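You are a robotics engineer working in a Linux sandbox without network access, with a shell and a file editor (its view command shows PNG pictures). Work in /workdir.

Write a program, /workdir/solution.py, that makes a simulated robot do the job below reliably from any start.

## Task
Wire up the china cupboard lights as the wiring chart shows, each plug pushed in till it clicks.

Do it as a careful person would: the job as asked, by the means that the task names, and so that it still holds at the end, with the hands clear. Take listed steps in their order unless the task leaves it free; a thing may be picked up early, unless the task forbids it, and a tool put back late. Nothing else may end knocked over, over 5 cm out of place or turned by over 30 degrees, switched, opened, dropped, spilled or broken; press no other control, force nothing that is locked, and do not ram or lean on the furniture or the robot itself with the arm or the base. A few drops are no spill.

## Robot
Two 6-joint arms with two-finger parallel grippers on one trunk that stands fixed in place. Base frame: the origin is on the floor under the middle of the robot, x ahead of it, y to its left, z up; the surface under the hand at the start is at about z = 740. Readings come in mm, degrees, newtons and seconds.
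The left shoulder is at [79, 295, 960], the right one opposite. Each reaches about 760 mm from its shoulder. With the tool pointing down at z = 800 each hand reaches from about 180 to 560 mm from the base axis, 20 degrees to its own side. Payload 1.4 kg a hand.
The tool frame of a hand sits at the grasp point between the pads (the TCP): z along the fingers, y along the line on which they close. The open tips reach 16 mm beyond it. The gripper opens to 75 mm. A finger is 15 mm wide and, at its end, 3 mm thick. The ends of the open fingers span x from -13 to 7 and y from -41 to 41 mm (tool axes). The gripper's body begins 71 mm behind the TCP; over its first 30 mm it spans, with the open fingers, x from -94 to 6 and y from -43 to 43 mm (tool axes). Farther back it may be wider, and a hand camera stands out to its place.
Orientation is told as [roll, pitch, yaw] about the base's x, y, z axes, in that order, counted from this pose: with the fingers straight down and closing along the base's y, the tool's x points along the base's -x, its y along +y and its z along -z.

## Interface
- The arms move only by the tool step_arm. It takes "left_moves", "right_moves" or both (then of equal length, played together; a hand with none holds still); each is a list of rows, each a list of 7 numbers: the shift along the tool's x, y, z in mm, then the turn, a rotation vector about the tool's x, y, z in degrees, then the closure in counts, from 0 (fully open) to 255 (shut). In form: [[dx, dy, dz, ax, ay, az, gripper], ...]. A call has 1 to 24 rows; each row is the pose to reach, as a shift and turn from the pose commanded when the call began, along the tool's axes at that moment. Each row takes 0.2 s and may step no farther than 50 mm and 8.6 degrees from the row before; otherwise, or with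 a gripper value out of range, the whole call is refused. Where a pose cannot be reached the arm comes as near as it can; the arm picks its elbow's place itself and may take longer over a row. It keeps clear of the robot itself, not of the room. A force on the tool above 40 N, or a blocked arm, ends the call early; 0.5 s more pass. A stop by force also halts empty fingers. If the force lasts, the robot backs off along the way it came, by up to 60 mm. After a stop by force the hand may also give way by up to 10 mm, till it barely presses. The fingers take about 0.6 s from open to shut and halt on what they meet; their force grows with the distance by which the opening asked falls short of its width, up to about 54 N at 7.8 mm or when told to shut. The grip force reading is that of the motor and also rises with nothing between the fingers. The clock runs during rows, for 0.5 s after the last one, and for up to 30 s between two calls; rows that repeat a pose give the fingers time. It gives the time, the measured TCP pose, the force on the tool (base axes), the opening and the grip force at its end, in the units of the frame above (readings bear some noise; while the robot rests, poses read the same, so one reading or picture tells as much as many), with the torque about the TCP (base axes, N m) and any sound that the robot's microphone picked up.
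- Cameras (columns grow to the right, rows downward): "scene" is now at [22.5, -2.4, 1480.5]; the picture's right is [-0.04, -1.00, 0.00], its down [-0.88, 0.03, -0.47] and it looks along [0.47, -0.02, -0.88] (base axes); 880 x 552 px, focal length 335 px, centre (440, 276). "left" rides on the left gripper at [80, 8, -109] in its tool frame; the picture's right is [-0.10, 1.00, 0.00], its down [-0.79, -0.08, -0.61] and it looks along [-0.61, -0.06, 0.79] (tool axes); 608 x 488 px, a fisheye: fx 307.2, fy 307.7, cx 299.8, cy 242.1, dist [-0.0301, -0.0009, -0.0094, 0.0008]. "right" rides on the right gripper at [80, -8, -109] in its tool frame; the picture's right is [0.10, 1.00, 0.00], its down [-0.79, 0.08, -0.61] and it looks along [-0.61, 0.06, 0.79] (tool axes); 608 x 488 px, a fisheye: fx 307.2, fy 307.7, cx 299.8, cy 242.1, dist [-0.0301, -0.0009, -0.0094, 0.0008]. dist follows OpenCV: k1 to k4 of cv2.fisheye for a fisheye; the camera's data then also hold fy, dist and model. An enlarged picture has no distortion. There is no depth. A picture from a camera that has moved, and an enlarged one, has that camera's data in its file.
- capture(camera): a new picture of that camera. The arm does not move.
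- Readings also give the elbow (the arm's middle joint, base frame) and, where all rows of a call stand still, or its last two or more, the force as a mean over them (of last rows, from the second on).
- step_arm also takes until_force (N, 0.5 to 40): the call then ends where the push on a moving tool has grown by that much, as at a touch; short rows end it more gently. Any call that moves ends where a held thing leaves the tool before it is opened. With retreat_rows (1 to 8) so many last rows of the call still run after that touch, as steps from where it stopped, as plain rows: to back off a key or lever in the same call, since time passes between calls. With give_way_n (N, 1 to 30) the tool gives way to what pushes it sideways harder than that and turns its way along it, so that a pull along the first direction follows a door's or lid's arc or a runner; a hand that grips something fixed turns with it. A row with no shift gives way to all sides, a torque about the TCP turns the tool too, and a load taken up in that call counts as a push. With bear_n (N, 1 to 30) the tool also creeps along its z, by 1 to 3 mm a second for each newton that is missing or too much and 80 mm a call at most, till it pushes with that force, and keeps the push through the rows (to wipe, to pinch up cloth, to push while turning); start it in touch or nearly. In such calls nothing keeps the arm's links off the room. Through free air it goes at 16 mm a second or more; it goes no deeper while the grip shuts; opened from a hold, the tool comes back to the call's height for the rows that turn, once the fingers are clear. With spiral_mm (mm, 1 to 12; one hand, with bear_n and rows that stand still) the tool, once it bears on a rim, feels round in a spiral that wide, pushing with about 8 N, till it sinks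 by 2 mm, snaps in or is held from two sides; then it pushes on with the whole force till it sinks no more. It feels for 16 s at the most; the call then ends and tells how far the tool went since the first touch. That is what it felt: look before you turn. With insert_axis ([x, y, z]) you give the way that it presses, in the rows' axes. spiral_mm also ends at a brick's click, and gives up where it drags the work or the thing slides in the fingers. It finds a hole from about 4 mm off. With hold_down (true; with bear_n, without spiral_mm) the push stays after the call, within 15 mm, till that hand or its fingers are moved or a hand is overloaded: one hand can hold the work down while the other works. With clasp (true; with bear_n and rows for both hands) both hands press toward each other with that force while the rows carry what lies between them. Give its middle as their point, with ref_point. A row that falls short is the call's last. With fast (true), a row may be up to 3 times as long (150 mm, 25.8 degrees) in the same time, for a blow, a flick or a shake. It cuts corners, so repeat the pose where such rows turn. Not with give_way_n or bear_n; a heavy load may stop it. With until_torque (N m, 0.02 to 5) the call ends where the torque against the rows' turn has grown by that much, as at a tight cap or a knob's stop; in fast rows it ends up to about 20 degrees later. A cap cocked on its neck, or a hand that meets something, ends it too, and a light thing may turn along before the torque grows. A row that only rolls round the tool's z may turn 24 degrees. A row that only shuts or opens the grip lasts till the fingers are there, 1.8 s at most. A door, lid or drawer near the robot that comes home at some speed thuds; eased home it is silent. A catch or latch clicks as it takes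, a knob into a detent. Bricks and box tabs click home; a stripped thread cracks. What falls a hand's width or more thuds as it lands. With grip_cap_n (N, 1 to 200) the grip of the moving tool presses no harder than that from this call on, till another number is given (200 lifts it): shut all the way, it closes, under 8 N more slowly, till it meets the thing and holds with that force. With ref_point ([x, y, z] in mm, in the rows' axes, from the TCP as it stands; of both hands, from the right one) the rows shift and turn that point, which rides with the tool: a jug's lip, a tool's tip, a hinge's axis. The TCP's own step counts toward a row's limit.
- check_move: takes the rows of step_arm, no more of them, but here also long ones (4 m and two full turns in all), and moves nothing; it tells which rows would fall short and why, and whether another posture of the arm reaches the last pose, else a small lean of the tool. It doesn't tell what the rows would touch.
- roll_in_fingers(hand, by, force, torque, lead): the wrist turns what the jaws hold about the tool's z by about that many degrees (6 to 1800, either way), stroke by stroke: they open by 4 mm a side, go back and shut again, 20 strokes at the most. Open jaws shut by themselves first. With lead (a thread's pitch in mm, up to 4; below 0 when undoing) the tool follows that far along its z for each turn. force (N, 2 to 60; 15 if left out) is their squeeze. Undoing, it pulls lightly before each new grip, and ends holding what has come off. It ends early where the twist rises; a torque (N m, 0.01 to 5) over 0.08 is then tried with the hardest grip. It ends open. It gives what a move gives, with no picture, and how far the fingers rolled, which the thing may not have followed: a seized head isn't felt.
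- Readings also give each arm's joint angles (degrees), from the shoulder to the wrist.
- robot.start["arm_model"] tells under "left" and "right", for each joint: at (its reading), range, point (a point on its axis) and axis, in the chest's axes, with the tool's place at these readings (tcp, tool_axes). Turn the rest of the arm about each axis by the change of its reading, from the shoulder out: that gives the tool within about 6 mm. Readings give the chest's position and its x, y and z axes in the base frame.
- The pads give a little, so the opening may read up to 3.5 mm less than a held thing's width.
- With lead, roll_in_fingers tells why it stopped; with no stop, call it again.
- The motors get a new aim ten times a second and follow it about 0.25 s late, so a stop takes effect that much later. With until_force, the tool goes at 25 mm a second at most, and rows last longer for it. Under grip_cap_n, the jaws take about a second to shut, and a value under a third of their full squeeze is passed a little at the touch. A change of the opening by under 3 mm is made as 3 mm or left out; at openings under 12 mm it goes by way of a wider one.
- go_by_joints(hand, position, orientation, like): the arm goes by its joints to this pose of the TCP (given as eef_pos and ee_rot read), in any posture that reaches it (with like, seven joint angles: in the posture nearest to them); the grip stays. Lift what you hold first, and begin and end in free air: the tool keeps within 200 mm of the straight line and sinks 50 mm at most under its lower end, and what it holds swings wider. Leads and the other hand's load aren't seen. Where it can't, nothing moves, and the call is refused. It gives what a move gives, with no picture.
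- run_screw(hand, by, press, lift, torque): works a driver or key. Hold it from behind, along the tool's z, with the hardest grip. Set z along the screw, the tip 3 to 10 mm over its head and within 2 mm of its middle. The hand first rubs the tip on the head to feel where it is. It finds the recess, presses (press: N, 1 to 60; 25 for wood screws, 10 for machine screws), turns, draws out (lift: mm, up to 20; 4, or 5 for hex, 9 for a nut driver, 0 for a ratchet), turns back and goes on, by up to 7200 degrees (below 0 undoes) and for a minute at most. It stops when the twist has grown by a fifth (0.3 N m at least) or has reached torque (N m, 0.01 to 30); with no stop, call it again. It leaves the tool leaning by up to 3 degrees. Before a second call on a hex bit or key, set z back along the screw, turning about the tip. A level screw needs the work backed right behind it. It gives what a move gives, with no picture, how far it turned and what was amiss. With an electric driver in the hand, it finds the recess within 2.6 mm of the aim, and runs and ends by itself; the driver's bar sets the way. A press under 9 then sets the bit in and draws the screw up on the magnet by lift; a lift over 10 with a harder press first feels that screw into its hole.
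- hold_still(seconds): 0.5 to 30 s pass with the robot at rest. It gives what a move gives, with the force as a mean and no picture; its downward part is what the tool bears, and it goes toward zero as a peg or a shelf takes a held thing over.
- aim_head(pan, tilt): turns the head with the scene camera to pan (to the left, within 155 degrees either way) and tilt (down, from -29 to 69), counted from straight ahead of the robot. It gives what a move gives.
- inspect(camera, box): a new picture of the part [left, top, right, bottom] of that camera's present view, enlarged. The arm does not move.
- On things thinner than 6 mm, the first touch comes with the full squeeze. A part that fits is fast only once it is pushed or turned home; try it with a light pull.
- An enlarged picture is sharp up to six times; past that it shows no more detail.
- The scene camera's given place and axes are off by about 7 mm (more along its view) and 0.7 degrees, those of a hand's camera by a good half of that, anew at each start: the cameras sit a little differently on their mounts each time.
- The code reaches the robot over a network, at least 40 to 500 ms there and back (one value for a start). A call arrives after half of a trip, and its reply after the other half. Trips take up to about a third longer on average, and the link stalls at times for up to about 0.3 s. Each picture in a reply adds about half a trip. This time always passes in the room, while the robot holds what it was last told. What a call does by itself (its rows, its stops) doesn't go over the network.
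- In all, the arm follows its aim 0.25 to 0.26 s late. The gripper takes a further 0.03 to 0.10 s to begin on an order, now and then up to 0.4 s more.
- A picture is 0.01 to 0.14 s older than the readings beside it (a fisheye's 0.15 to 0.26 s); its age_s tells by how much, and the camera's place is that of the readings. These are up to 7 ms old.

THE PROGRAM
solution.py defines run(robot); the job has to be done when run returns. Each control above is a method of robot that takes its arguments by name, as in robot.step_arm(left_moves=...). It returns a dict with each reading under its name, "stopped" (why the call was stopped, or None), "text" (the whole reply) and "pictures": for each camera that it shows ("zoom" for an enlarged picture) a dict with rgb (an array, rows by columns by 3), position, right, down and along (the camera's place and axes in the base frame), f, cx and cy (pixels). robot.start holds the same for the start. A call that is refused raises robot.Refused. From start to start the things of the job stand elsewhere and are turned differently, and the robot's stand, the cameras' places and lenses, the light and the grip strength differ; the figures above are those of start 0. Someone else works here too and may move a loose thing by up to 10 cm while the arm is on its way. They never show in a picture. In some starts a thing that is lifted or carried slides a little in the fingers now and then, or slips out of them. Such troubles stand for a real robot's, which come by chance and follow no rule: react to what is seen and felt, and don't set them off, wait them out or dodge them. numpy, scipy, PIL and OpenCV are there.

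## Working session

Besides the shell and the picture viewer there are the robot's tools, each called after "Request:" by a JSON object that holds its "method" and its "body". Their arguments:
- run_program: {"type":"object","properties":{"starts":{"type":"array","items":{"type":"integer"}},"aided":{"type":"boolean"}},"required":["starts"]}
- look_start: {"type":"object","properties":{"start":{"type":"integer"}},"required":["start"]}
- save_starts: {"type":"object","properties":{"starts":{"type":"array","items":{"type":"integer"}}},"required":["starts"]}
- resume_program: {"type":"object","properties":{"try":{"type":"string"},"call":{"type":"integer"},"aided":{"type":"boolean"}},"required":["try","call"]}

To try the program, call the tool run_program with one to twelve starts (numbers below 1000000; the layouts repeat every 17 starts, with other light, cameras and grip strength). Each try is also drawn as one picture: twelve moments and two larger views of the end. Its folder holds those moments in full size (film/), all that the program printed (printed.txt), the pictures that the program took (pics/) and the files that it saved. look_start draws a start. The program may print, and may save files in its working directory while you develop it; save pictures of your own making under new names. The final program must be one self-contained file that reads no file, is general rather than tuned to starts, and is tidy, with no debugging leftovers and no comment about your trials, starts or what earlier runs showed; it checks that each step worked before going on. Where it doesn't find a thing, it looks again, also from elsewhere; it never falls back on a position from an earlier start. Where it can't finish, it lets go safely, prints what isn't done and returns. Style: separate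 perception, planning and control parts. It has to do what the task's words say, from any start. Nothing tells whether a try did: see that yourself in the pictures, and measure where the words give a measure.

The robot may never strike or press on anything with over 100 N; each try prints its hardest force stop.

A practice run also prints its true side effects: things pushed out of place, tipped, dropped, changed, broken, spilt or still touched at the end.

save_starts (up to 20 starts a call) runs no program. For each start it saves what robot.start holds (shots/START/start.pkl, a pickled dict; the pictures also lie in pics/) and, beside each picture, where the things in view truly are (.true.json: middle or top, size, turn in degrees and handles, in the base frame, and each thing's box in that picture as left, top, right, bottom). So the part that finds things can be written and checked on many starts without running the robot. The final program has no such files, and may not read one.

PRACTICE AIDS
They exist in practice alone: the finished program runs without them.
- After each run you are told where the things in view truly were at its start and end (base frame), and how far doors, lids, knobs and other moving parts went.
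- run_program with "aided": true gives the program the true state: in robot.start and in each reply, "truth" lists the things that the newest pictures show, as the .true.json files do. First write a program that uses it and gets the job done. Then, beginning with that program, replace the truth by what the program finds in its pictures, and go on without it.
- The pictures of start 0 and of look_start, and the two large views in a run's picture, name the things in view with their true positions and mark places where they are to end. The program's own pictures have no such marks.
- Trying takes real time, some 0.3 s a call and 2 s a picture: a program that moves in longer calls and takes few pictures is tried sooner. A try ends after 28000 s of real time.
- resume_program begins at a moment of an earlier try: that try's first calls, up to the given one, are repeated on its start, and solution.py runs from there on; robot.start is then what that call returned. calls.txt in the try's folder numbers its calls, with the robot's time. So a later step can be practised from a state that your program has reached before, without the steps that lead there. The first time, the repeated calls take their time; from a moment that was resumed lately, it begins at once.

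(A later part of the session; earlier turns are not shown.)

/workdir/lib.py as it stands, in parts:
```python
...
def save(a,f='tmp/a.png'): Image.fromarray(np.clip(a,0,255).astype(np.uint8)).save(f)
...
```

Request:
{"method": "run_program", "body": {"starts": [51000,51001,51002,51003,51004,51005,123457,234571,345679,567893,789011,987653], "aided": false}}

```text
start 51000: the program ran to its end; ended at 830 s after 542 calls; force stops 0; side effects: none; picture: runs/034_start51000/film.png
truly, at the start (base frame, mm): red lead middle [344.0, 139.0, 742.0]; red plug middle [421.0, 177.0, 746.0], turned -80.0 degrees; red plug middle [429.0, 128.0, 746.0], turned -81.0 degrees; blue lead middle [335.0, -81.0, 743.0]; blue plug middle [426.0, -100.0, 746.0], turned -116.0 degrees; blue plug middle [392.0, -137.0, 746.0], turned -116.0 degrees; white lead middle [304.0, 330.0, 742.0]; white plug middle [369.0, 388.0, 746.0], turned -65.0 degrees; white plug middle [390.0, 342.0, 746.0], turned -65.0 degrees; white lead middle [343.0, -4.0, 745.0]; white plug middle [424.0, 23.0, 746.0], turned -88.0 degrees; white plug middle [428.0, -29.0, 746.0], turned -91.0 degrees; white lead middle [279.0, -296.0, 742.0]; white plug middle [365.0, -291.0, 746.0], turned -103.0 degrees; white plug middle [354.0, -340.0, 746.0], turned -103.0 degrees
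truly, at the end (base frame, mm): red lead middle [387.0, 365.0, 764.0]; red plug middle [471.0, 320.0, 780.0], turned 91.0 degrees; red plug middle [471.0, 410.0, 780.0], turned 90.0 degrees; blue lead middle [389.0, 172.0, 757.0]; blue plug middle [471.0, 270.0, 780.0], turned -90.0 degrees; blue plug middle [470.0, 70.0, 779.0], turned -90.0 degrees; white lead middle [387.0, 100.0, 754.0]; white plug middle [470.0, 170.0, 779.0], turned -89.0 degrees; white plug middle [471.0, 30.0, 779.0], turned -90.0 degrees; white lead middle [389.0, -85.0, 760.0]; white plug middle [471.0, -160.0, 780.0], turned 90.0 degrees; white plug middle [471.0, -10.0, 780.0], turned 90.0 degrees; white lead middle [394.0, -169.0, 759.0]; white plug middle [471.0, -50.0, 780.0], turned -89.0 degrees; white plug middle [471.0, -289.0, 779.0], turned -92.0 degrees
All ten plugs have clicked in.

start 51001: the program ran to its end; ended at 823 s after 528 calls; force stops 0; side effects: none; picture: runs/034_start51001/film.png
truly, at the start (base frame, mm): red lead middle [387.0, 178.0, 744.0]; red plug middle [456.0, 229.0, 746.0], turned -71.0 degrees; red plug middle [472.0, 182.0, 746.0], turned -70.0 degrees; blue lead middle [411.0, -96.0, 742.0]; blue plug middle [496.0, -108.0, 746.0], turned -114.0 degrees; blue plug middle [475.0, -153.0, 746.0], turned -114.0 degrees; white lead middle [377.0, 384.0, 742.0]; white plug middle [436.0, 447.0, 746.0], turned -60.0 degrees; white plug middle [461.0, 404.0, 746.0], turned -60.0 degrees; white lead middle [390.0, 80.0, 743.0]; white plug middle [475.0, 106.0, 747.0], turned -88.0 degrees; white plug middle [472.0, 56.0, 746.0], turned -89.0 degrees; white lead middle [362.0, -310.0, 742.0]; white plug middle [446.0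, -292.0, 746.0], turned -95.0 degrees; white plug middle [442.0, -342.0, 746.0], turned -95.0 degrees
truly, at the end (base frame, mm): red lead middle [437.0, 364.0, 765.0]; red plug middle [521.0, 320.0, 780.0], turned 90.0 degrees; red plug middle [521.0, 410.0, 780.0], turned 90.0 degrees; blue lead middle [439.0, 172.0, 757.0]; blue plug middle [521.0, 270.0, 780.0], turned -90.0 degrees; blue plug middle [521.0, 70.0, 780.0], turned -90.0 degrees; white lead middle [438.0, -86.0, 758.0]; white plug middle [521.0, -160.0, 780.0], turned 90.0 degrees; white plug middle [521.0, -10.0, 780.0], turned 91.0 degrees; white lead middle [437.0, 100.0, 755.0]; white plug middle [521.0, 170.0, 779.0], turned -89.0 degrees; white plug middle [521.0, 30.0, 780.0], turned -90.0 degrees; white lead middle [444.0, -170.0, 759.0]; white plug middle [521.0, -50.0, 780.0], turned -90.0 degrees; white plug middle [521.0, -290.0, 780.0], turned -90.0 degrees
All ten plugs have clicked in.

start 51002: the program ran to its end; ended at 946 s after 552 calls; force stops 0; side effects: none; picture: runs/034_start51002/film.png
truly, at the start (base frame, mm): red lead middle [407.0, 14.0, 743.0]; red plug middle [487.0, 45.0, 746.0], turned -85.0 degrees; red plug middle [491.0, -3.0, 746.0], turned -85.0 degrees; blue lead middle [409.0, -335.0, 742.0]; blue plug middle [488.0, -300.0, 746.0], turned -83.0 degrees; blue plug middle [494.0, -350.0, 746.0], turned -83.0 degrees; white lead middle [356.0, 216.0, 742.0]; white plug middle [437.0, 248.0, 746.0], turned -85.0 degrees; white plug middle [441.0, 198.0, 746.0], turned -85.0 degrees; white lead middle [410.0, -116.0, 744.0]; white plug middle [494.0, -92.0, 746.0], turned -92.0 degrees; white plug middle [492.0, -142.0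, 746.0], turned -92.0 degrees; white lead middle [412.0, -525.0, 742.0]; white plug middle [489.0, -485.0, 746.0], turned -80.0 degrees; white plug middle [498.0, -534.0, 746.0], turned -80.0 degrees
truly, at the end (base frame, mm): red lead middle [437.0, 214.0, 762.0]; red plug middle [520.0, 260.0, 780.0], turned -89.0 degrees; red plug middle [521.0, 170.0, 780.0], turned -90.0 degrees; blue lead middle [440.0, 20.0, 759.0]; blue plug middle [520.0, -80.0, 779.0], turned 90.0 degrees; blue plug middle [521.0, 120.0, 780.0], turned 90.0 degrees; white lead middle [438.0, -51.0, 758.0]; white plug middle [521.0, -120.0, 780.0], turned 90.0 degrees; white plug middle [521.0, 20.0, 780.0], turned 90.0 degrees; white lead middle [437.0, -234.0, 760.0]; white plug middle [521.0, -160.0, 780.0], turned -90.0 degrees; white plug middle [521.0, -310.0, 780.0], turned -90.0 degrees; white lead middle [444.0, -320.0, 761.0]; white plug middle [521.0, -200.0, 780.0], turned -90.0 degrees; white plug middle [521.0, -440.0, 780.0], turned -90.0 degrees
All ten plugs have clicked in.

start 51003: the program ran to its end; ended at 765 s after 500 calls; force stops 0; side effects: none; picture: runs/034_start51003/film.png
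truly, at the start (base frame, mm): red lead middle [309.0, 79.0, 742.0]; red plug middle [393.0, 59.0, 746.0], turned -120.0 degrees; red plug middle [368.0, 16.0, 746.0], turned -120.0 degrees; blue lead middle [384.0, -262.0, 744.0]; blue plug middle [469.0, -279.0, 746.0], turned -119.0 degrees; blue plug middle [445.0, -323.0, 746.0], turned -119.0 degrees; white lead middle [317.0, 240.0, 742.0]; white plug middle [402.0, 225.0, 746.0], turned -117.0 degrees; white plug middle [379.0, 181.0, 746.0], turned -117.0 degrees; white lead middle [381.0, -194.0, 743.0]; white plug middle [460.0, -159.0, 746.0], turned -83.0 degrees; white plug middle [466.0, -207.0, 747.0], turned -82.0 degrees; white lead middle [308.0, -430.0, 742.0]; white plug middle [384.0, -388.0, 746.0], turned -78.0 degrees; white plug middle [394.0, -437.0, 746.0], turned -78.0 degrees
truly, at the end (base frame, mm): red lead middle [437.0, 215.0, 759.0]; red plug middle [521.0, 260.0, 780.0], turned -90.0 degrees; red plug middle [521.0, 170.0, 779.0], turned -90.0 degrees; blue lead middle [439.0, 21.0, 757.0]; blue plug middle [521.0, 120.0, 780.0], turned -89.0 degrees; blue plug middle [521.0, -80.0, 780.0], turned -90.0 degrees; white lead middle [437.0, -50.0, 757.0]; white plug middle [521.0, 20.0, 780.0], turned -89.0 degrees; white plug middle [521.0, -120.0, 780.0], turned -90.0 degrees; white lead middle [437.0, -234.0, 758.0]; white plug middle [521.0, -160.0, 780.0], turned -90.0 degrees; white plug middle [521.0, -310.0, 780.0], turned -90.0 degrees; white lead middle [444.0, -320.0, 761.0]; white plug middle [521.0, -200.0, 780.0], turned -90.0 degrees; white plug middle [521.0, -440.0, 780.0], turned -90.0 degrees
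All ten plugs have clicked in.

start 51004: the program ran to its end; ended at 1061 s after 620 calls; force stops 0; side effects: none; picture: runs/034_start51004/film.png
truly, at the start (base frame, mm): red lead middle [374.0, 127.0, 744.0]; red plug middle [460.0, 134.0, 746.0], turned -102.0 degrees; red plug middle [450.0, 84.0, 747.0], turned -104.0 degrees; blue lead middle [388.0, -229.0, 742.0]; blue plug middle [473.0, -243.0, 746.0], turned -116.0 degrees; blue plug middle [452.0, -288.0, 746.0], turned -116.0 degrees; white lead middle [296.0, 284.0, 742.0]; white plug middle [373.0, 322.0, 746.0], turned -81.0 degrees; white plug middle [381.0, 273.0, 746.0], turned -81.0 degrees; white lead middle [390.0, 25.0, 742.0]; white plug middle [475.0, 34.0, 746.0], turned -100.0 degrees; white plug middle [466.0, -14.0, 746.0], turned -101.0 degrees; white lead middle [397.0, -371.0, 742.0]; white plug middle [484.0, -366.0, 746.0], turned -104.0 degrees; white plug middle [472.0, -414.0, 746.0], turned -103.0 degrees
truly, at the end (base frame, mm): red lead middle [437.0, 265.0, 762.0]; red plug middle [521.0, 310.0, 780.0], turned -89.0 degrees; red plug middle [521.0, 220.0, 780.0], turned -91.0 degrees; blue lead middle [439.0, 71.0, 758.0]; blue plug middle [521.0, 170.0, 780.0], turned -90.0 degrees; blue plug middle [521.0, -30.0, 780.0], turned -90.0 degrees; white lead middle [437.0, -1.0, 759.0]; white plug middle [521.0, -70.0, 780.0], turned 89.0 degrees; white plug middle [521.0, 70.0, 780.0], turned 91.0 degrees; white lead middle [436.0, -185.0, 759.0]; white plug middle [520.0, -111.0, 780.0], turned -88.0 degrees; white plug middle [521.0, -260.0, 780.0], turned -90.0 degrees; white lead middle [444.0, -269.0, 759.0]; white plug middle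 [521.0, -150.0, 780.0], turned -90.0 degrees; white plug middle [521.0, -390.0, 780.0], turned -91.0 degrees
All ten plugs have clicked in.

start 51005: the program ran to its end; ended at 703 s after 484 calls; force stops 0; side effects: none; picture: runs/034_start51005/film.png
truly, at the start (base frame, mm): red lead middle [395.0, 59.0, 742.0]; red plug middle [464.0, 111.0, 746.0], turned -70.0 degrees; red plug middle [481.0, 64.0, 746.0], turned -70.0 degrees; blue lead middle [370.0, -250.0, 744.0]; blue plug middle [453.0, -263.0, 747.0], turned -115.0 degrees; blue plug middle [436.0, -308.0, 746.0], turned -114.0 degrees; white lead middle [362.0, 242.0, 742.0]; white plug middle [436.0, 287.0, 746.0], turned -75.0 degrees; white plug middle [448.0, 239.0, 746.0], turned -75.0 degrees; white lead middle [383.0, -197.0, 742.0]; white plug middle [458.0, -156.0, 746.0], turned -78.0 degrees; white plug middle [468.0, -204.0, 746.0], turned -78.0 degrees; white lead middle [364.0, -406.0, 742.0]; white plug middle [451.0, -407.0, 746.0], turned -107.0 degrees; white plug middle [436.0, -454.0, 746.0], turned -107.0 degrees
truly, at the end (base frame, mm): red lead middle [437.0, 215.0, 761.0]; red plug middle [520.0, 260.0, 779.0], turned -89.0 degrees; red plug middle [521.0, 170.0, 780.0], turned -90.0 degrees; blue lead middle [438.0, 22.0, 759.0]; blue plug middle [521.0, 120.0, 780.0], turned -90.0 degrees; blue plug middle [521.0, -80.0, 781.0], turned -90.0 degrees; white lead middle [438.0, -51.0, 758.0]; white plug middle [521.0, -120.0, 780.0], turned 90.0 degrees; white plug middle [521.0, 20.0, 780.0], turned 90.0 degrees; white lead middle [437.0, -234.0, 759.0]; white plug middle [521.0, -160.0, 780.0], turned -89.0 degrees; white plug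 middle [521.0, -310.0, 780.0], turned -90.0 degrees; white lead middle [444.0, -320.0, 761.0]; white plug middle [521.0, -200.0, 780.0], turned -90.0 degrees; white plug middle [521.0, -440.0, 780.0], turned -90.0 degrees
All ten plugs have clicked in.

start 123457: the program ran to its end; ended at 871 s after 490 calls; force stops 0; side effects: none; picture: runs/034_start123457/film.png
truly, at the start (base frame, mm): red lead middle [309.0, 79.0, 742.0]; red plug middle [393.0, 59.0, 746.0], turned -120.0 degrees; red plug middle [368.0, 16.0, 746.0], turned -120.0 degrees; blue lead middle [384.0, -262.0, 744.0]; blue plug middle [469.0, -279.0, 746.0], turned -119.0 degrees; blue plug middle [445.0, -323.0, 746.0], turned -119.0 degrees; white lead middle [317.0, 240.0, 742.0]; white plug middle [402.0, 225.0, 746.0], turned -117.0 degrees; white plug middle [379.0, 181.0, 746.0], turned -117.0 degrees; white lead middle [381.0, -194.0, 743.0]; white plug middle [460.0, -159.0, 746.0], turned -83.0 degrees; white plug middle [466.0, -207.0, 747.0], turned -82.0 degrees; white lead middle [308.0, -430.0, 742.0]; white plug middle [384.0, -388.0, 746.0], turned -78.0 degrees; white plug middle [394.0, -437.0, 746.0], turned -78.0 degrees
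truly, at the end (base frame, mm): red lead middle [437.0, 215.0, 761.0]; red plug middle [521.0, 260.0, 780.0], turned -90.0 degrees; red plug middle [521.0, 170.0, 780.0], turned -90.0 degrees; blue lead middle [438.0, 22.0, 762.0]; blue plug middle [521.0, 120.0, 780.0], turned -90.0 degrees; blue plug middle [521.0, -80.0, 780.0], turned -91.0 degrees; white lead middle [436.0, -50.0, 758.0]; white plug middle [521.0, 20.0, 780.0], turned -90.0 degrees; white plug middle [521.0, -120.0, 780.0], turned -90.0 degrees; white lead middle [437.0, -234.0, 757.0]; white plug middle [521.0, -160.0, 780.0], turned -90.0 degrees; white plug middle [521.0, -310.0, 780.0], turned -90.0 degrees; white lead middle [445.0, -320.0, 759.0]; white plug middle [521.0, -200.0, 780.0], turned -90.0 degrees; white plug middle [521.0, -440.0, 780.0], turned -90.0 degrees
All ten plugs have clicked in.

start 234571: the program ran to its end; ended at 714 s after 478 calls; force stops 0; side effects: none; picture: runs/034_start234571/film.png
truly, at the start (base frame, mm): red lead middle [395.0, 59.0, 742.0]; red plug middle [464.0, 110.0, 746.0], turned -71.0 degrees; red plug middle [481.0, 64.0, 746.0], turned -70.0 degrees; blue lead middle [370.0, -250.0, 744.0]; blue plug middle [453.0, -263.0, 747.0], turned -115.0 degrees; blue plug middle [436.0, -308.0, 746.0], turned -115.0 degrees; white lead middle [362.0, 242.0, 742.0]; white plug middle [436.0, 287.0, 746.0], turned -75.0 degrees; white plug middle [448.0, 239.0, 746.0], turned -75.0 degrees; white lead middle [382.0, -198.0, 742.0]; white plug middle [458.0, -156.0, 746.0], turned -78.0 degrees; white plug middle [468.0, -205.0, 746.0], turned -78.0 degrees; white lead middle [364.0, -406.0, 742.0]; white plug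 middle [451.0, -407.0, 746.0], turned -107.0 degrees; white plug middle [436.0, -454.0, 746.0], turned -107.0 degrees
truly, at the end (base frame, mm): red lead middle [437.0, 215.0, 761.0]; red plug middle [521.0, 260.0, 780.0], turned -90.0 degrees; red plug middle [521.0, 170.0, 780.0], turned -90.0 degrees; blue lead middle [438.0, 22.0, 758.0]; blue plug middle [521.0, 120.0, 780.0], turned -90.0 degrees; blue plug middle [521.0, -80.0, 779.0], turned -91.0 degrees; white lead middle [438.0, -50.0, 758.0]; white plug middle [521.0, -120.0, 780.0], turned 90.0 degrees; white plug middle [521.0, 20.0, 780.0], turned 90.0 degrees; white lead middle [436.0, -236.0, 758.0]; white plug middle [521.0, -160.0, 780.0], turned -89.0 degrees; white plug middle [521.0, -310.0, 780.0], turned -90.0 degrees; white lead middle [444.0, -320.0, 761.0]; white plug middle [521.0, -200.0, 780.0], turned -90.0 degrees; white plug middle [521.0, -440.0, 780.0], turned -91.0 degrees
All ten plugs have clicked in.

start 345679: the program ran to its end; ended at 1033 s after 553 calls; force stops 0; side effects: none; picture: runs/034_start345679/film.png
truly, at the start (base frame, mm): red lead middle [387.0, 178.0, 744.0]; red plug middle [456.0, 230.0, 746.0], turned -71.0 degrees; red plug middle [472.0, 182.0, 746.0], turned -70.0 degrees; blue lead middle [411.0, -96.0, 742.0]; blue plug middle [496.0, -107.0, 746.0], turned -114.0 degrees; blue plug middle [476.0, -153.0, 746.0], turned -114.0 degrees; white lead middle [377.0, 384.0, 742.0]; white plug middle [435.0, 447.0, 746.0], turned -60.0 degrees; white plug middle [460.0, 404.0, 746.0], turned -60.0 degrees; white lead middle [390.0, 80.0, 743.0]; white plug middle [475.0, 106.0, 747.0], turned -88.0 degrees;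 white plug middle [472.0, 56.0, 746.0], turned -89.0 degrees; white lead middle [362.0, -310.0, 742.0]; white plug middle [447.0, -292.0, 746.0], turned -95.0 degrees; white plug middle [442.0, -342.0, 746.0], turned -95.0 degrees
truly, at the end (base frame, mm): red lead middle [439.0, 366.0, 763.0]; red plug middle [521.0, 320.0, 780.0], turned 90.0 degrees; red plug middle [521.0, 410.0, 780.0], turned 90.0 degrees; blue lead middle [437.0, 172.0, 756.0]; blue plug middle [521.0, 270.0, 780.0], turned -89.0 degrees; blue plug middle [521.0, 70.0, 780.0], turned -90.0 degrees; white lead middle [438.0, -86.0, 757.0]; white plug middle [521.0, -160.0, 780.0], turned 90.0 degrees; white plug middle [520.0, -10.0, 779.0], turned 91.0 degrees; white lead middle [440.0, 98.0, 757.0]; white plug middle [521.0, 170.0, 780.0], turned -89.0 degrees; white plug middle [521.0, 30.0, 780.0], turned -91.0 degrees; white lead middle [445.0, -170.0, 759.0]; white plug middle [521.0, -50.0, 779.0], turned -89.0 degrees; white plug middle [521.0, -290.0, 780.0], turned -91.0 degrees
All ten plugs have clicked in.

start 567893: the program ran to its end; ended at 782 s after 467 calls; force stops 0; side effects: none; picture: runs/034_start567893/film.png
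truly, at the start (base frame, mm): red lead middle [239.0, 87.0, 742.0]; red plug middle [319.0, 119.0, 746.0], turned -85.0 degrees; red plug middle [324.0, 70.0, 746.0], turned -85.0 degrees; blue lead middle [314.0, -246.0, 745.0]; blue plug middle [401.0, -232.0, 746.0], turned -97.0 degrees; blue plug middle [393.0, -283.0, 747.0], turned -101.0 degrees; white lead middle [342.0, 187.0, 742.0]; white plug middle [405.0, 246.0, 746.0], turned -64.0 degrees; white plug middle [427.0, 201.0, 746.0], turned -64.0 degrees; white lead middle [336.0, -122.0, 743.0]; white plug middle [424.0, -112.0, 746.0], turned -102.0 degrees; white plug middle [412.0, -169.0, 746.0], turned -105.0 degrees; white lead middle [322.0, -356.0, 742.0]; white plug middle [407.0, -341.0, 746.0], turned -97.0 degrees; white plug middle [401.0, -391.0, 746.0], turned -97.0 degrees
truly, at the end (base frame, mm): red lead middle [385.0, 268.0, 761.0]; red plug middle [471.0, 310.0, 780.0], turned -90.0 degrees; red plug middle [471.0, 220.0, 780.0], turned -90.0 degrees; blue lead middle [389.0, 71.0, 759.0]; blue plug middle [471.0, 170.0, 780.0], turned -89.0 degrees; blue plug middle [471.0, -30.0, 780.0], turned -90.0 degrees; white lead middle [389.0, 1.0, 755.0]; white plug middle [471.0, 70.0, 780.0], turned -90.0 degrees; white plug middle [471.0, -70.0, 779.0], turned -90.0 degrees; white lead middle [387.0, -184.0, 756.0]; white plug middle [471.0, -110.0, 780.0], turned -90.0 degrees; white plug middle [471.0, -260.0, 780.0], turned -90.0 degrees; white lead middle [395.0, -270.0, 759.0]; white plug middle [471.0, -150.0, 780.0], turned -90.0 degrees; white plug middle [471.0, -390.0, 780.0], turned -91.0 degrees
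All ten plugs have clicked in.

start 789011: the program ran to its end; ended at 1046 s after 631 calls; force stops 0; side effects: none; picture: runs/034_start789011/film.png
truly, at the start (base frame, mm): red lead middle [289.0, 46.0, 742.0]; red plug middle [355.0, 101.0, 746.0], turned -67.0 degrees; red plug middle [374.0, 55.0, 746.0], turned -67.0 degrees; blue lead middle [319.0, -182.0, 743.0]; blue plug middle [398.0, -147.0, 747.0], turned -84.0 degrees; blue plug middle [404.0, -197.0, 747.0], turned -82.0 degrees; white lead middle [309.0, 273.0, 742.0]; white plug middle [384.0, 315.0, 746.0], turned -78.0 degrees; white plug middle [395.0, 266.0, 746.0], turned -78.0 degrees; white lead middle [404.0, -159.0, 742.0]; white plug middle [484.0, -126.0, 746.0], turned -84.0 degrees; white plug middle [489.0, -176.0, 746.0], turned -84.0 degrees; white lead middle [347.0, -356.0, 742.0]; white plug middle [432.0, -369.0, 746.0], turned -115.0 degrees; white plug middle [411.0, -414.0, 746.0], turned -115.0 degrees
truly, at the end (base frame, mm): red lead middle [436.0, 265.0, 763.0]; red plug middle [521.0, 310.0, 780.0], turned -89.0 degrees; red plug middle [521.0, 220.0, 780.0], turned -90.0 degrees; blue lead middle [439.0, 70.0, 762.0]; blue plug middle [521.0, -30.0, 780.0], turned 90.0 degrees; blue plug middle [520.0, 170.0, 779.0], turned 91.0 degrees; white lead middle [437.0, 0.0, 755.0]; white plug middle [520.0, 70.0, 779.0], turned -88.0 degrees; white plug middle [521.0, -70.0, 780.0], turned -90.0 degrees; white lead middle [437.0, -185.0, 757.0]; white plug middle [521.0, -110.0, 780.0], turned -89.0 degrees; white plug middle [521.0, -260.0, 780.0], turned -91.0 degrees; white lead middle [444.0, -270.0, 761.0]; white plug middle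 [521.0, -150.0, 780.0], turned -90.0 degrees; white plug middle [521.0, -390.0, 780.0], turned -91.0 degrees
All ten plugs have clicked in.

start 987653: the program ran to its end; ended at 1104 s after 617 calls; force stops 0; side effects: none; picture: runs/034_start987653/film.png
truly, at the start (base frame, mm): red lead middle [374.0, 127.0, 744.0]; red plug middle [460.0, 134.0, 746.0], turned -102.0 degrees; red plug middle [450.0, 84.0, 747.0], turned -104.0 degrees; blue lead middle [388.0, -229.0, 742.0]; blue plug middle [473.0, -243.0, 746.0], turned -116.0 degrees; blue plug middle [452.0, -288.0, 746.0], turned -116.0 degrees; white lead middle [296.0, 284.0, 742.0]; white plug middle [373.0, 322.0, 746.0], turned -81.0 degrees; white plug middle [381.0, 273.0, 746.0], turned -81.0 degrees; white lead middle [390.0, 25.0, 742.0]; white plug middle [475.0, 34.0, 746.0], turned -100.0 degrees; white plug middle [466.0, -14.0, 746.0], turned -101.0 degrees; white lead middle [397.0, -371.0, 742.0]; white plug middle [484.0, -366.0, 746.0], turned -104.0 degrees; white plug middle [472.0, -414.0, 746.0], turned -103.0 degrees
truly, at the end (base frame, mm): red lead middle [437.0, 265.0, 761.0]; red plug middle [521.0, 310.0, 780.0], turned -89.0 degrees; red plug middle [521.0, 220.0, 780.0], turned -90.0 degrees; blue lead middle [439.0, 71.0, 759.0]; blue plug middle [521.0, 170.0, 780.0], turned -90.0 degrees; blue plug middle [520.0, -30.0, 781.0], turned -90.0 degrees; white lead middle [438.0, -1.0, 759.0]; white plug middle [521.0, -70.0, 780.0], turned 89.0 degrees; white plug middle [521.0, 70.0, 780.0], turned 90.0 degrees; white lead middle [436.0, -184.0, 759.0]; white plug middle [521.0, -110.0, 780.0], turned -90.0 degrees; white plug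 middle [521.0, -260.0, 780.0], turned -90.0 degrees; white lead middle [445.0, -270.0, 758.0]; white plug middle [521.0, -150.0, 780.0], turned -90.0 degrees; white plug middle [521.0, -390.0, 780.0], turned -90.0 degrees
All ten plugs have clicked in.
```

```bash
cd /workdir && md5sum solution.py && md5sum runs/03[34]_start*/solution.py | cut -d' ' -f1 | sort | uniq -c && cat runs/03[34]_start*/printed.txt | sort | uniq -c && python - <<'E'
import glob
from PIL import Image, ImageDraw
dirs=sorted(glob.glob('runs/03[34]_start*'))
tiles=[]
for d in dirs:
    im=Image.open(d+'/film.png').convert('RGB').crop((960,400,1280,600))
    f=sorted(glob.glob(d+'/film/11_*'))[0]
    im=Image.open(f).convert('RGB'); w,h=im.size
    im=im.crop((int(.22*w),0,int(.85*w),int(.62*h))).resize((480,297),Image.LANCZOS)
    ImageDraw.Draw(im).text((4,4),d.split('start')[1],fill=(255,255,0))
    tiles.append(im)
for n,part in enumerate((tiles[:12],tiles[12:])):
    sheet=Image.new('RGB',(480*3,297*4))
    for k,t in enumerate(part): sheet.paste(t,(480*(k%3),297*(k//3)))
    sheet.save(f'tmp/ends{n}.png')
print(len(tiles),w,h)
E
```

```text
b1850a202bd9a3cc4ec08e60daec4313  solution.py
     23 b1850a202bd9a3cc4ec08e60daec4313
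     23 All ten plugs have clicked in.
23 640 400
```

View /workdir/tmp/ends0.png

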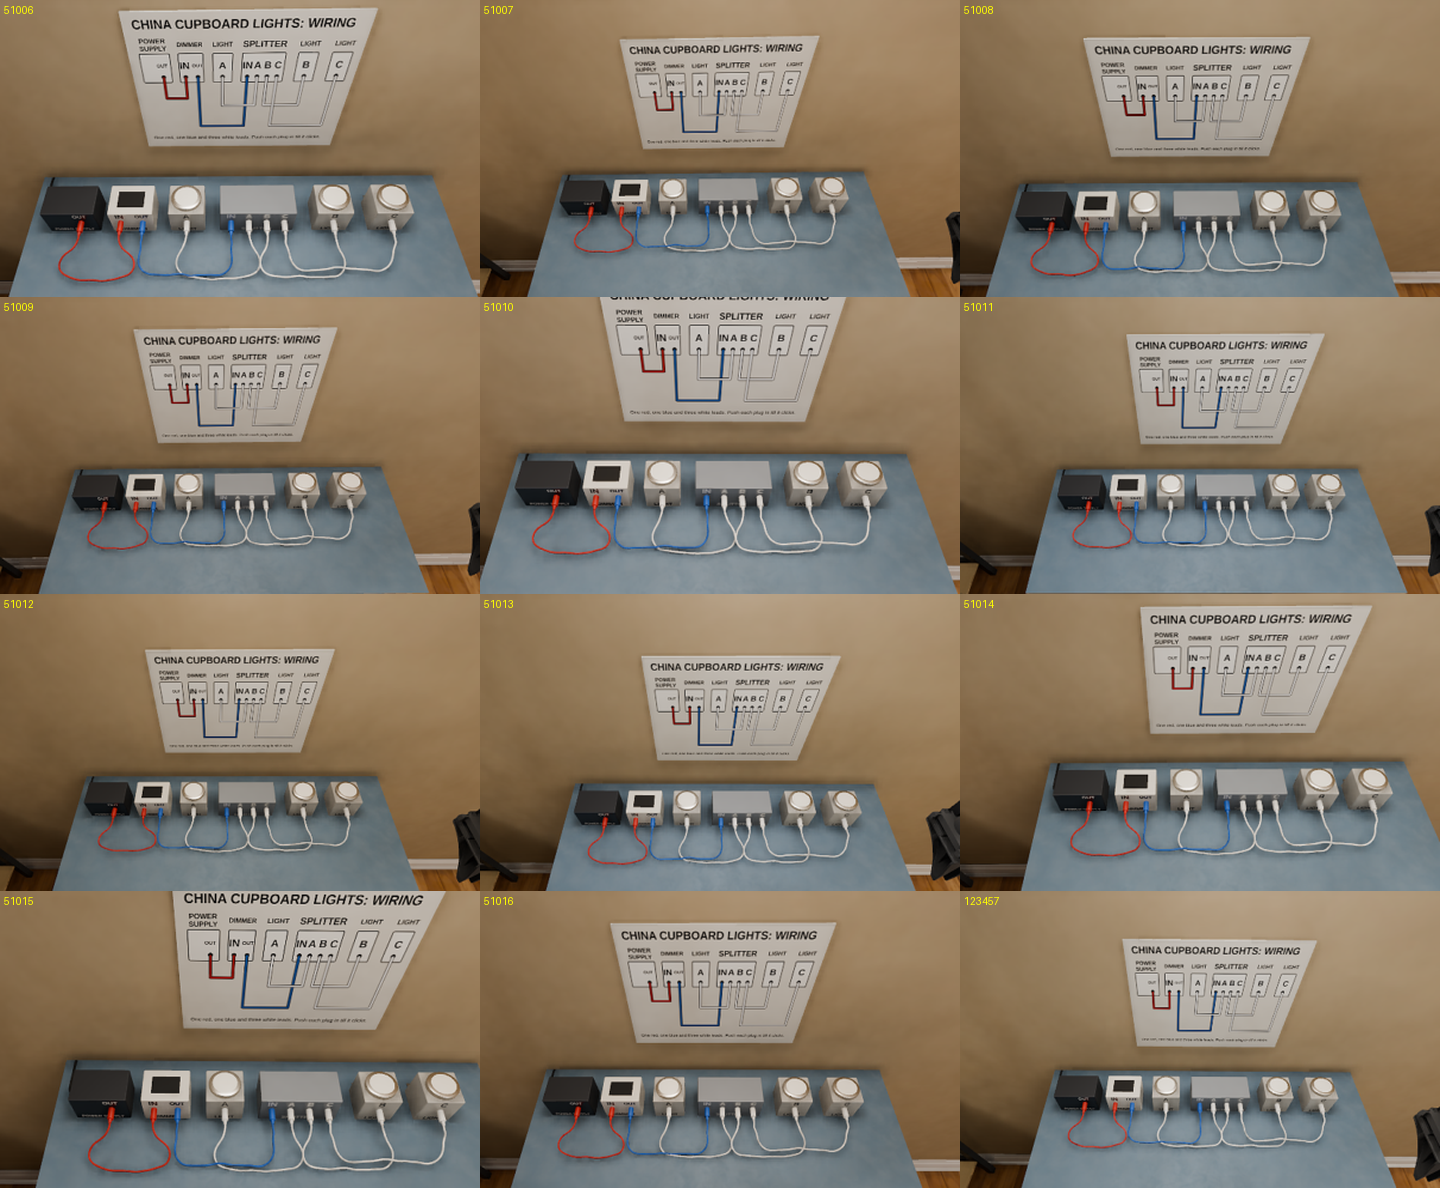

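View /workdir/tmp/ends1.png

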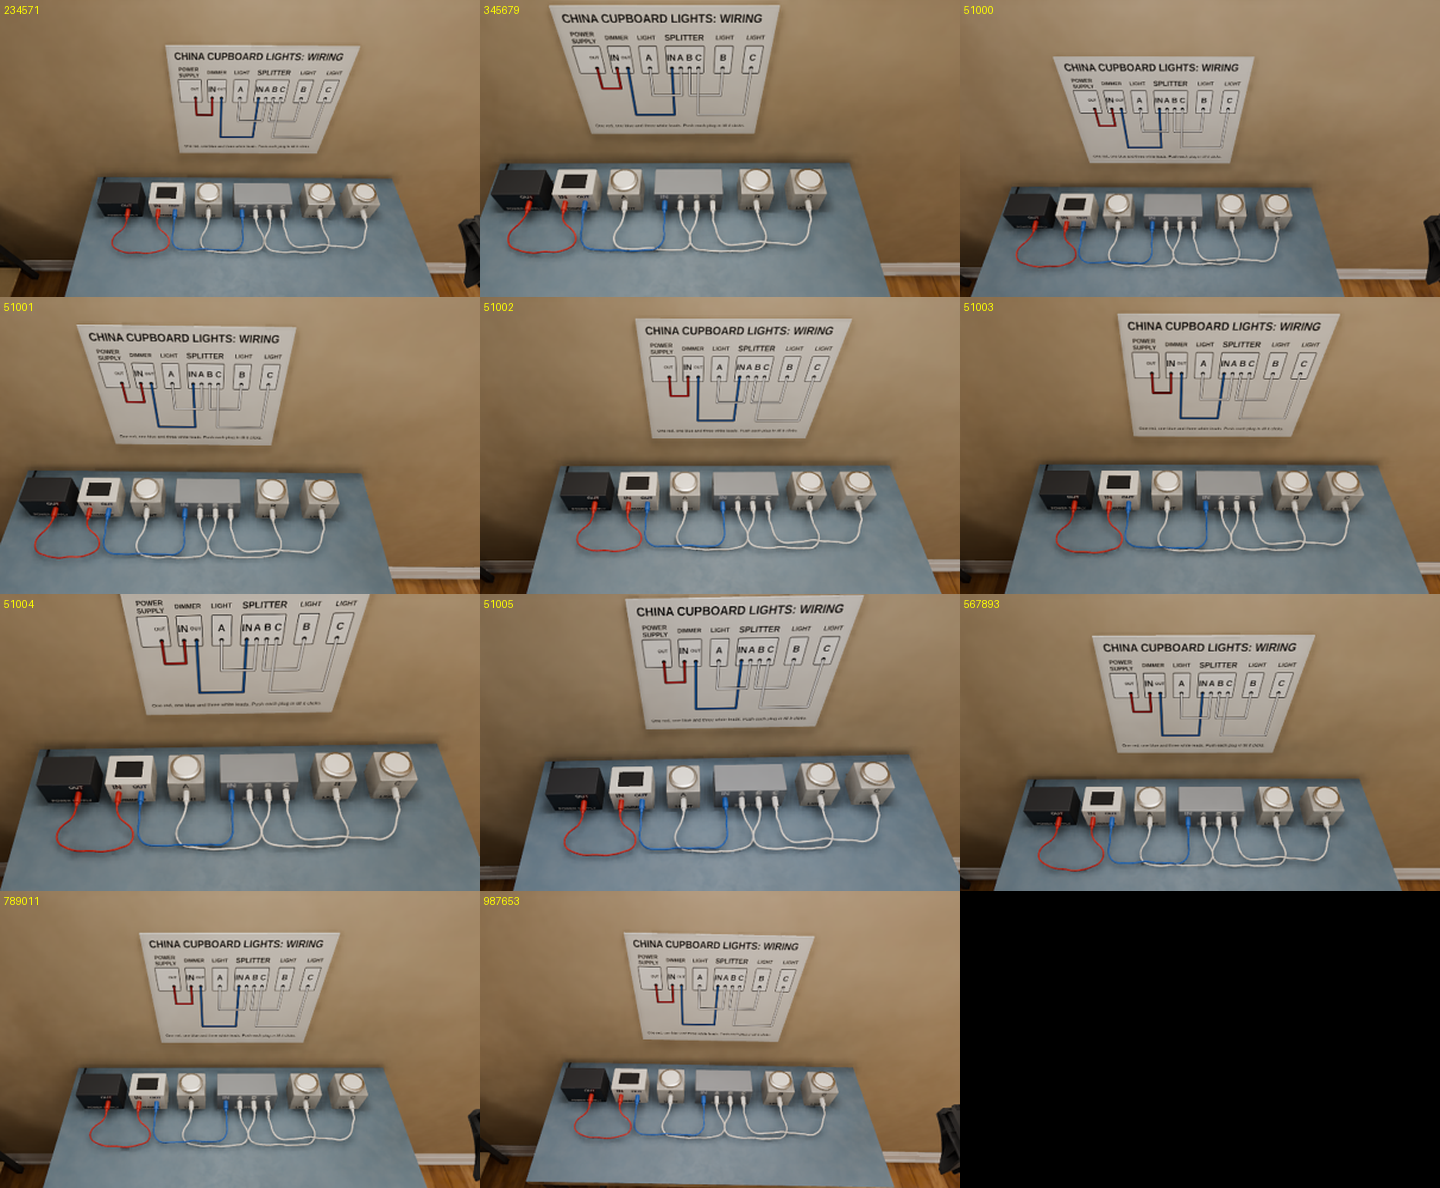

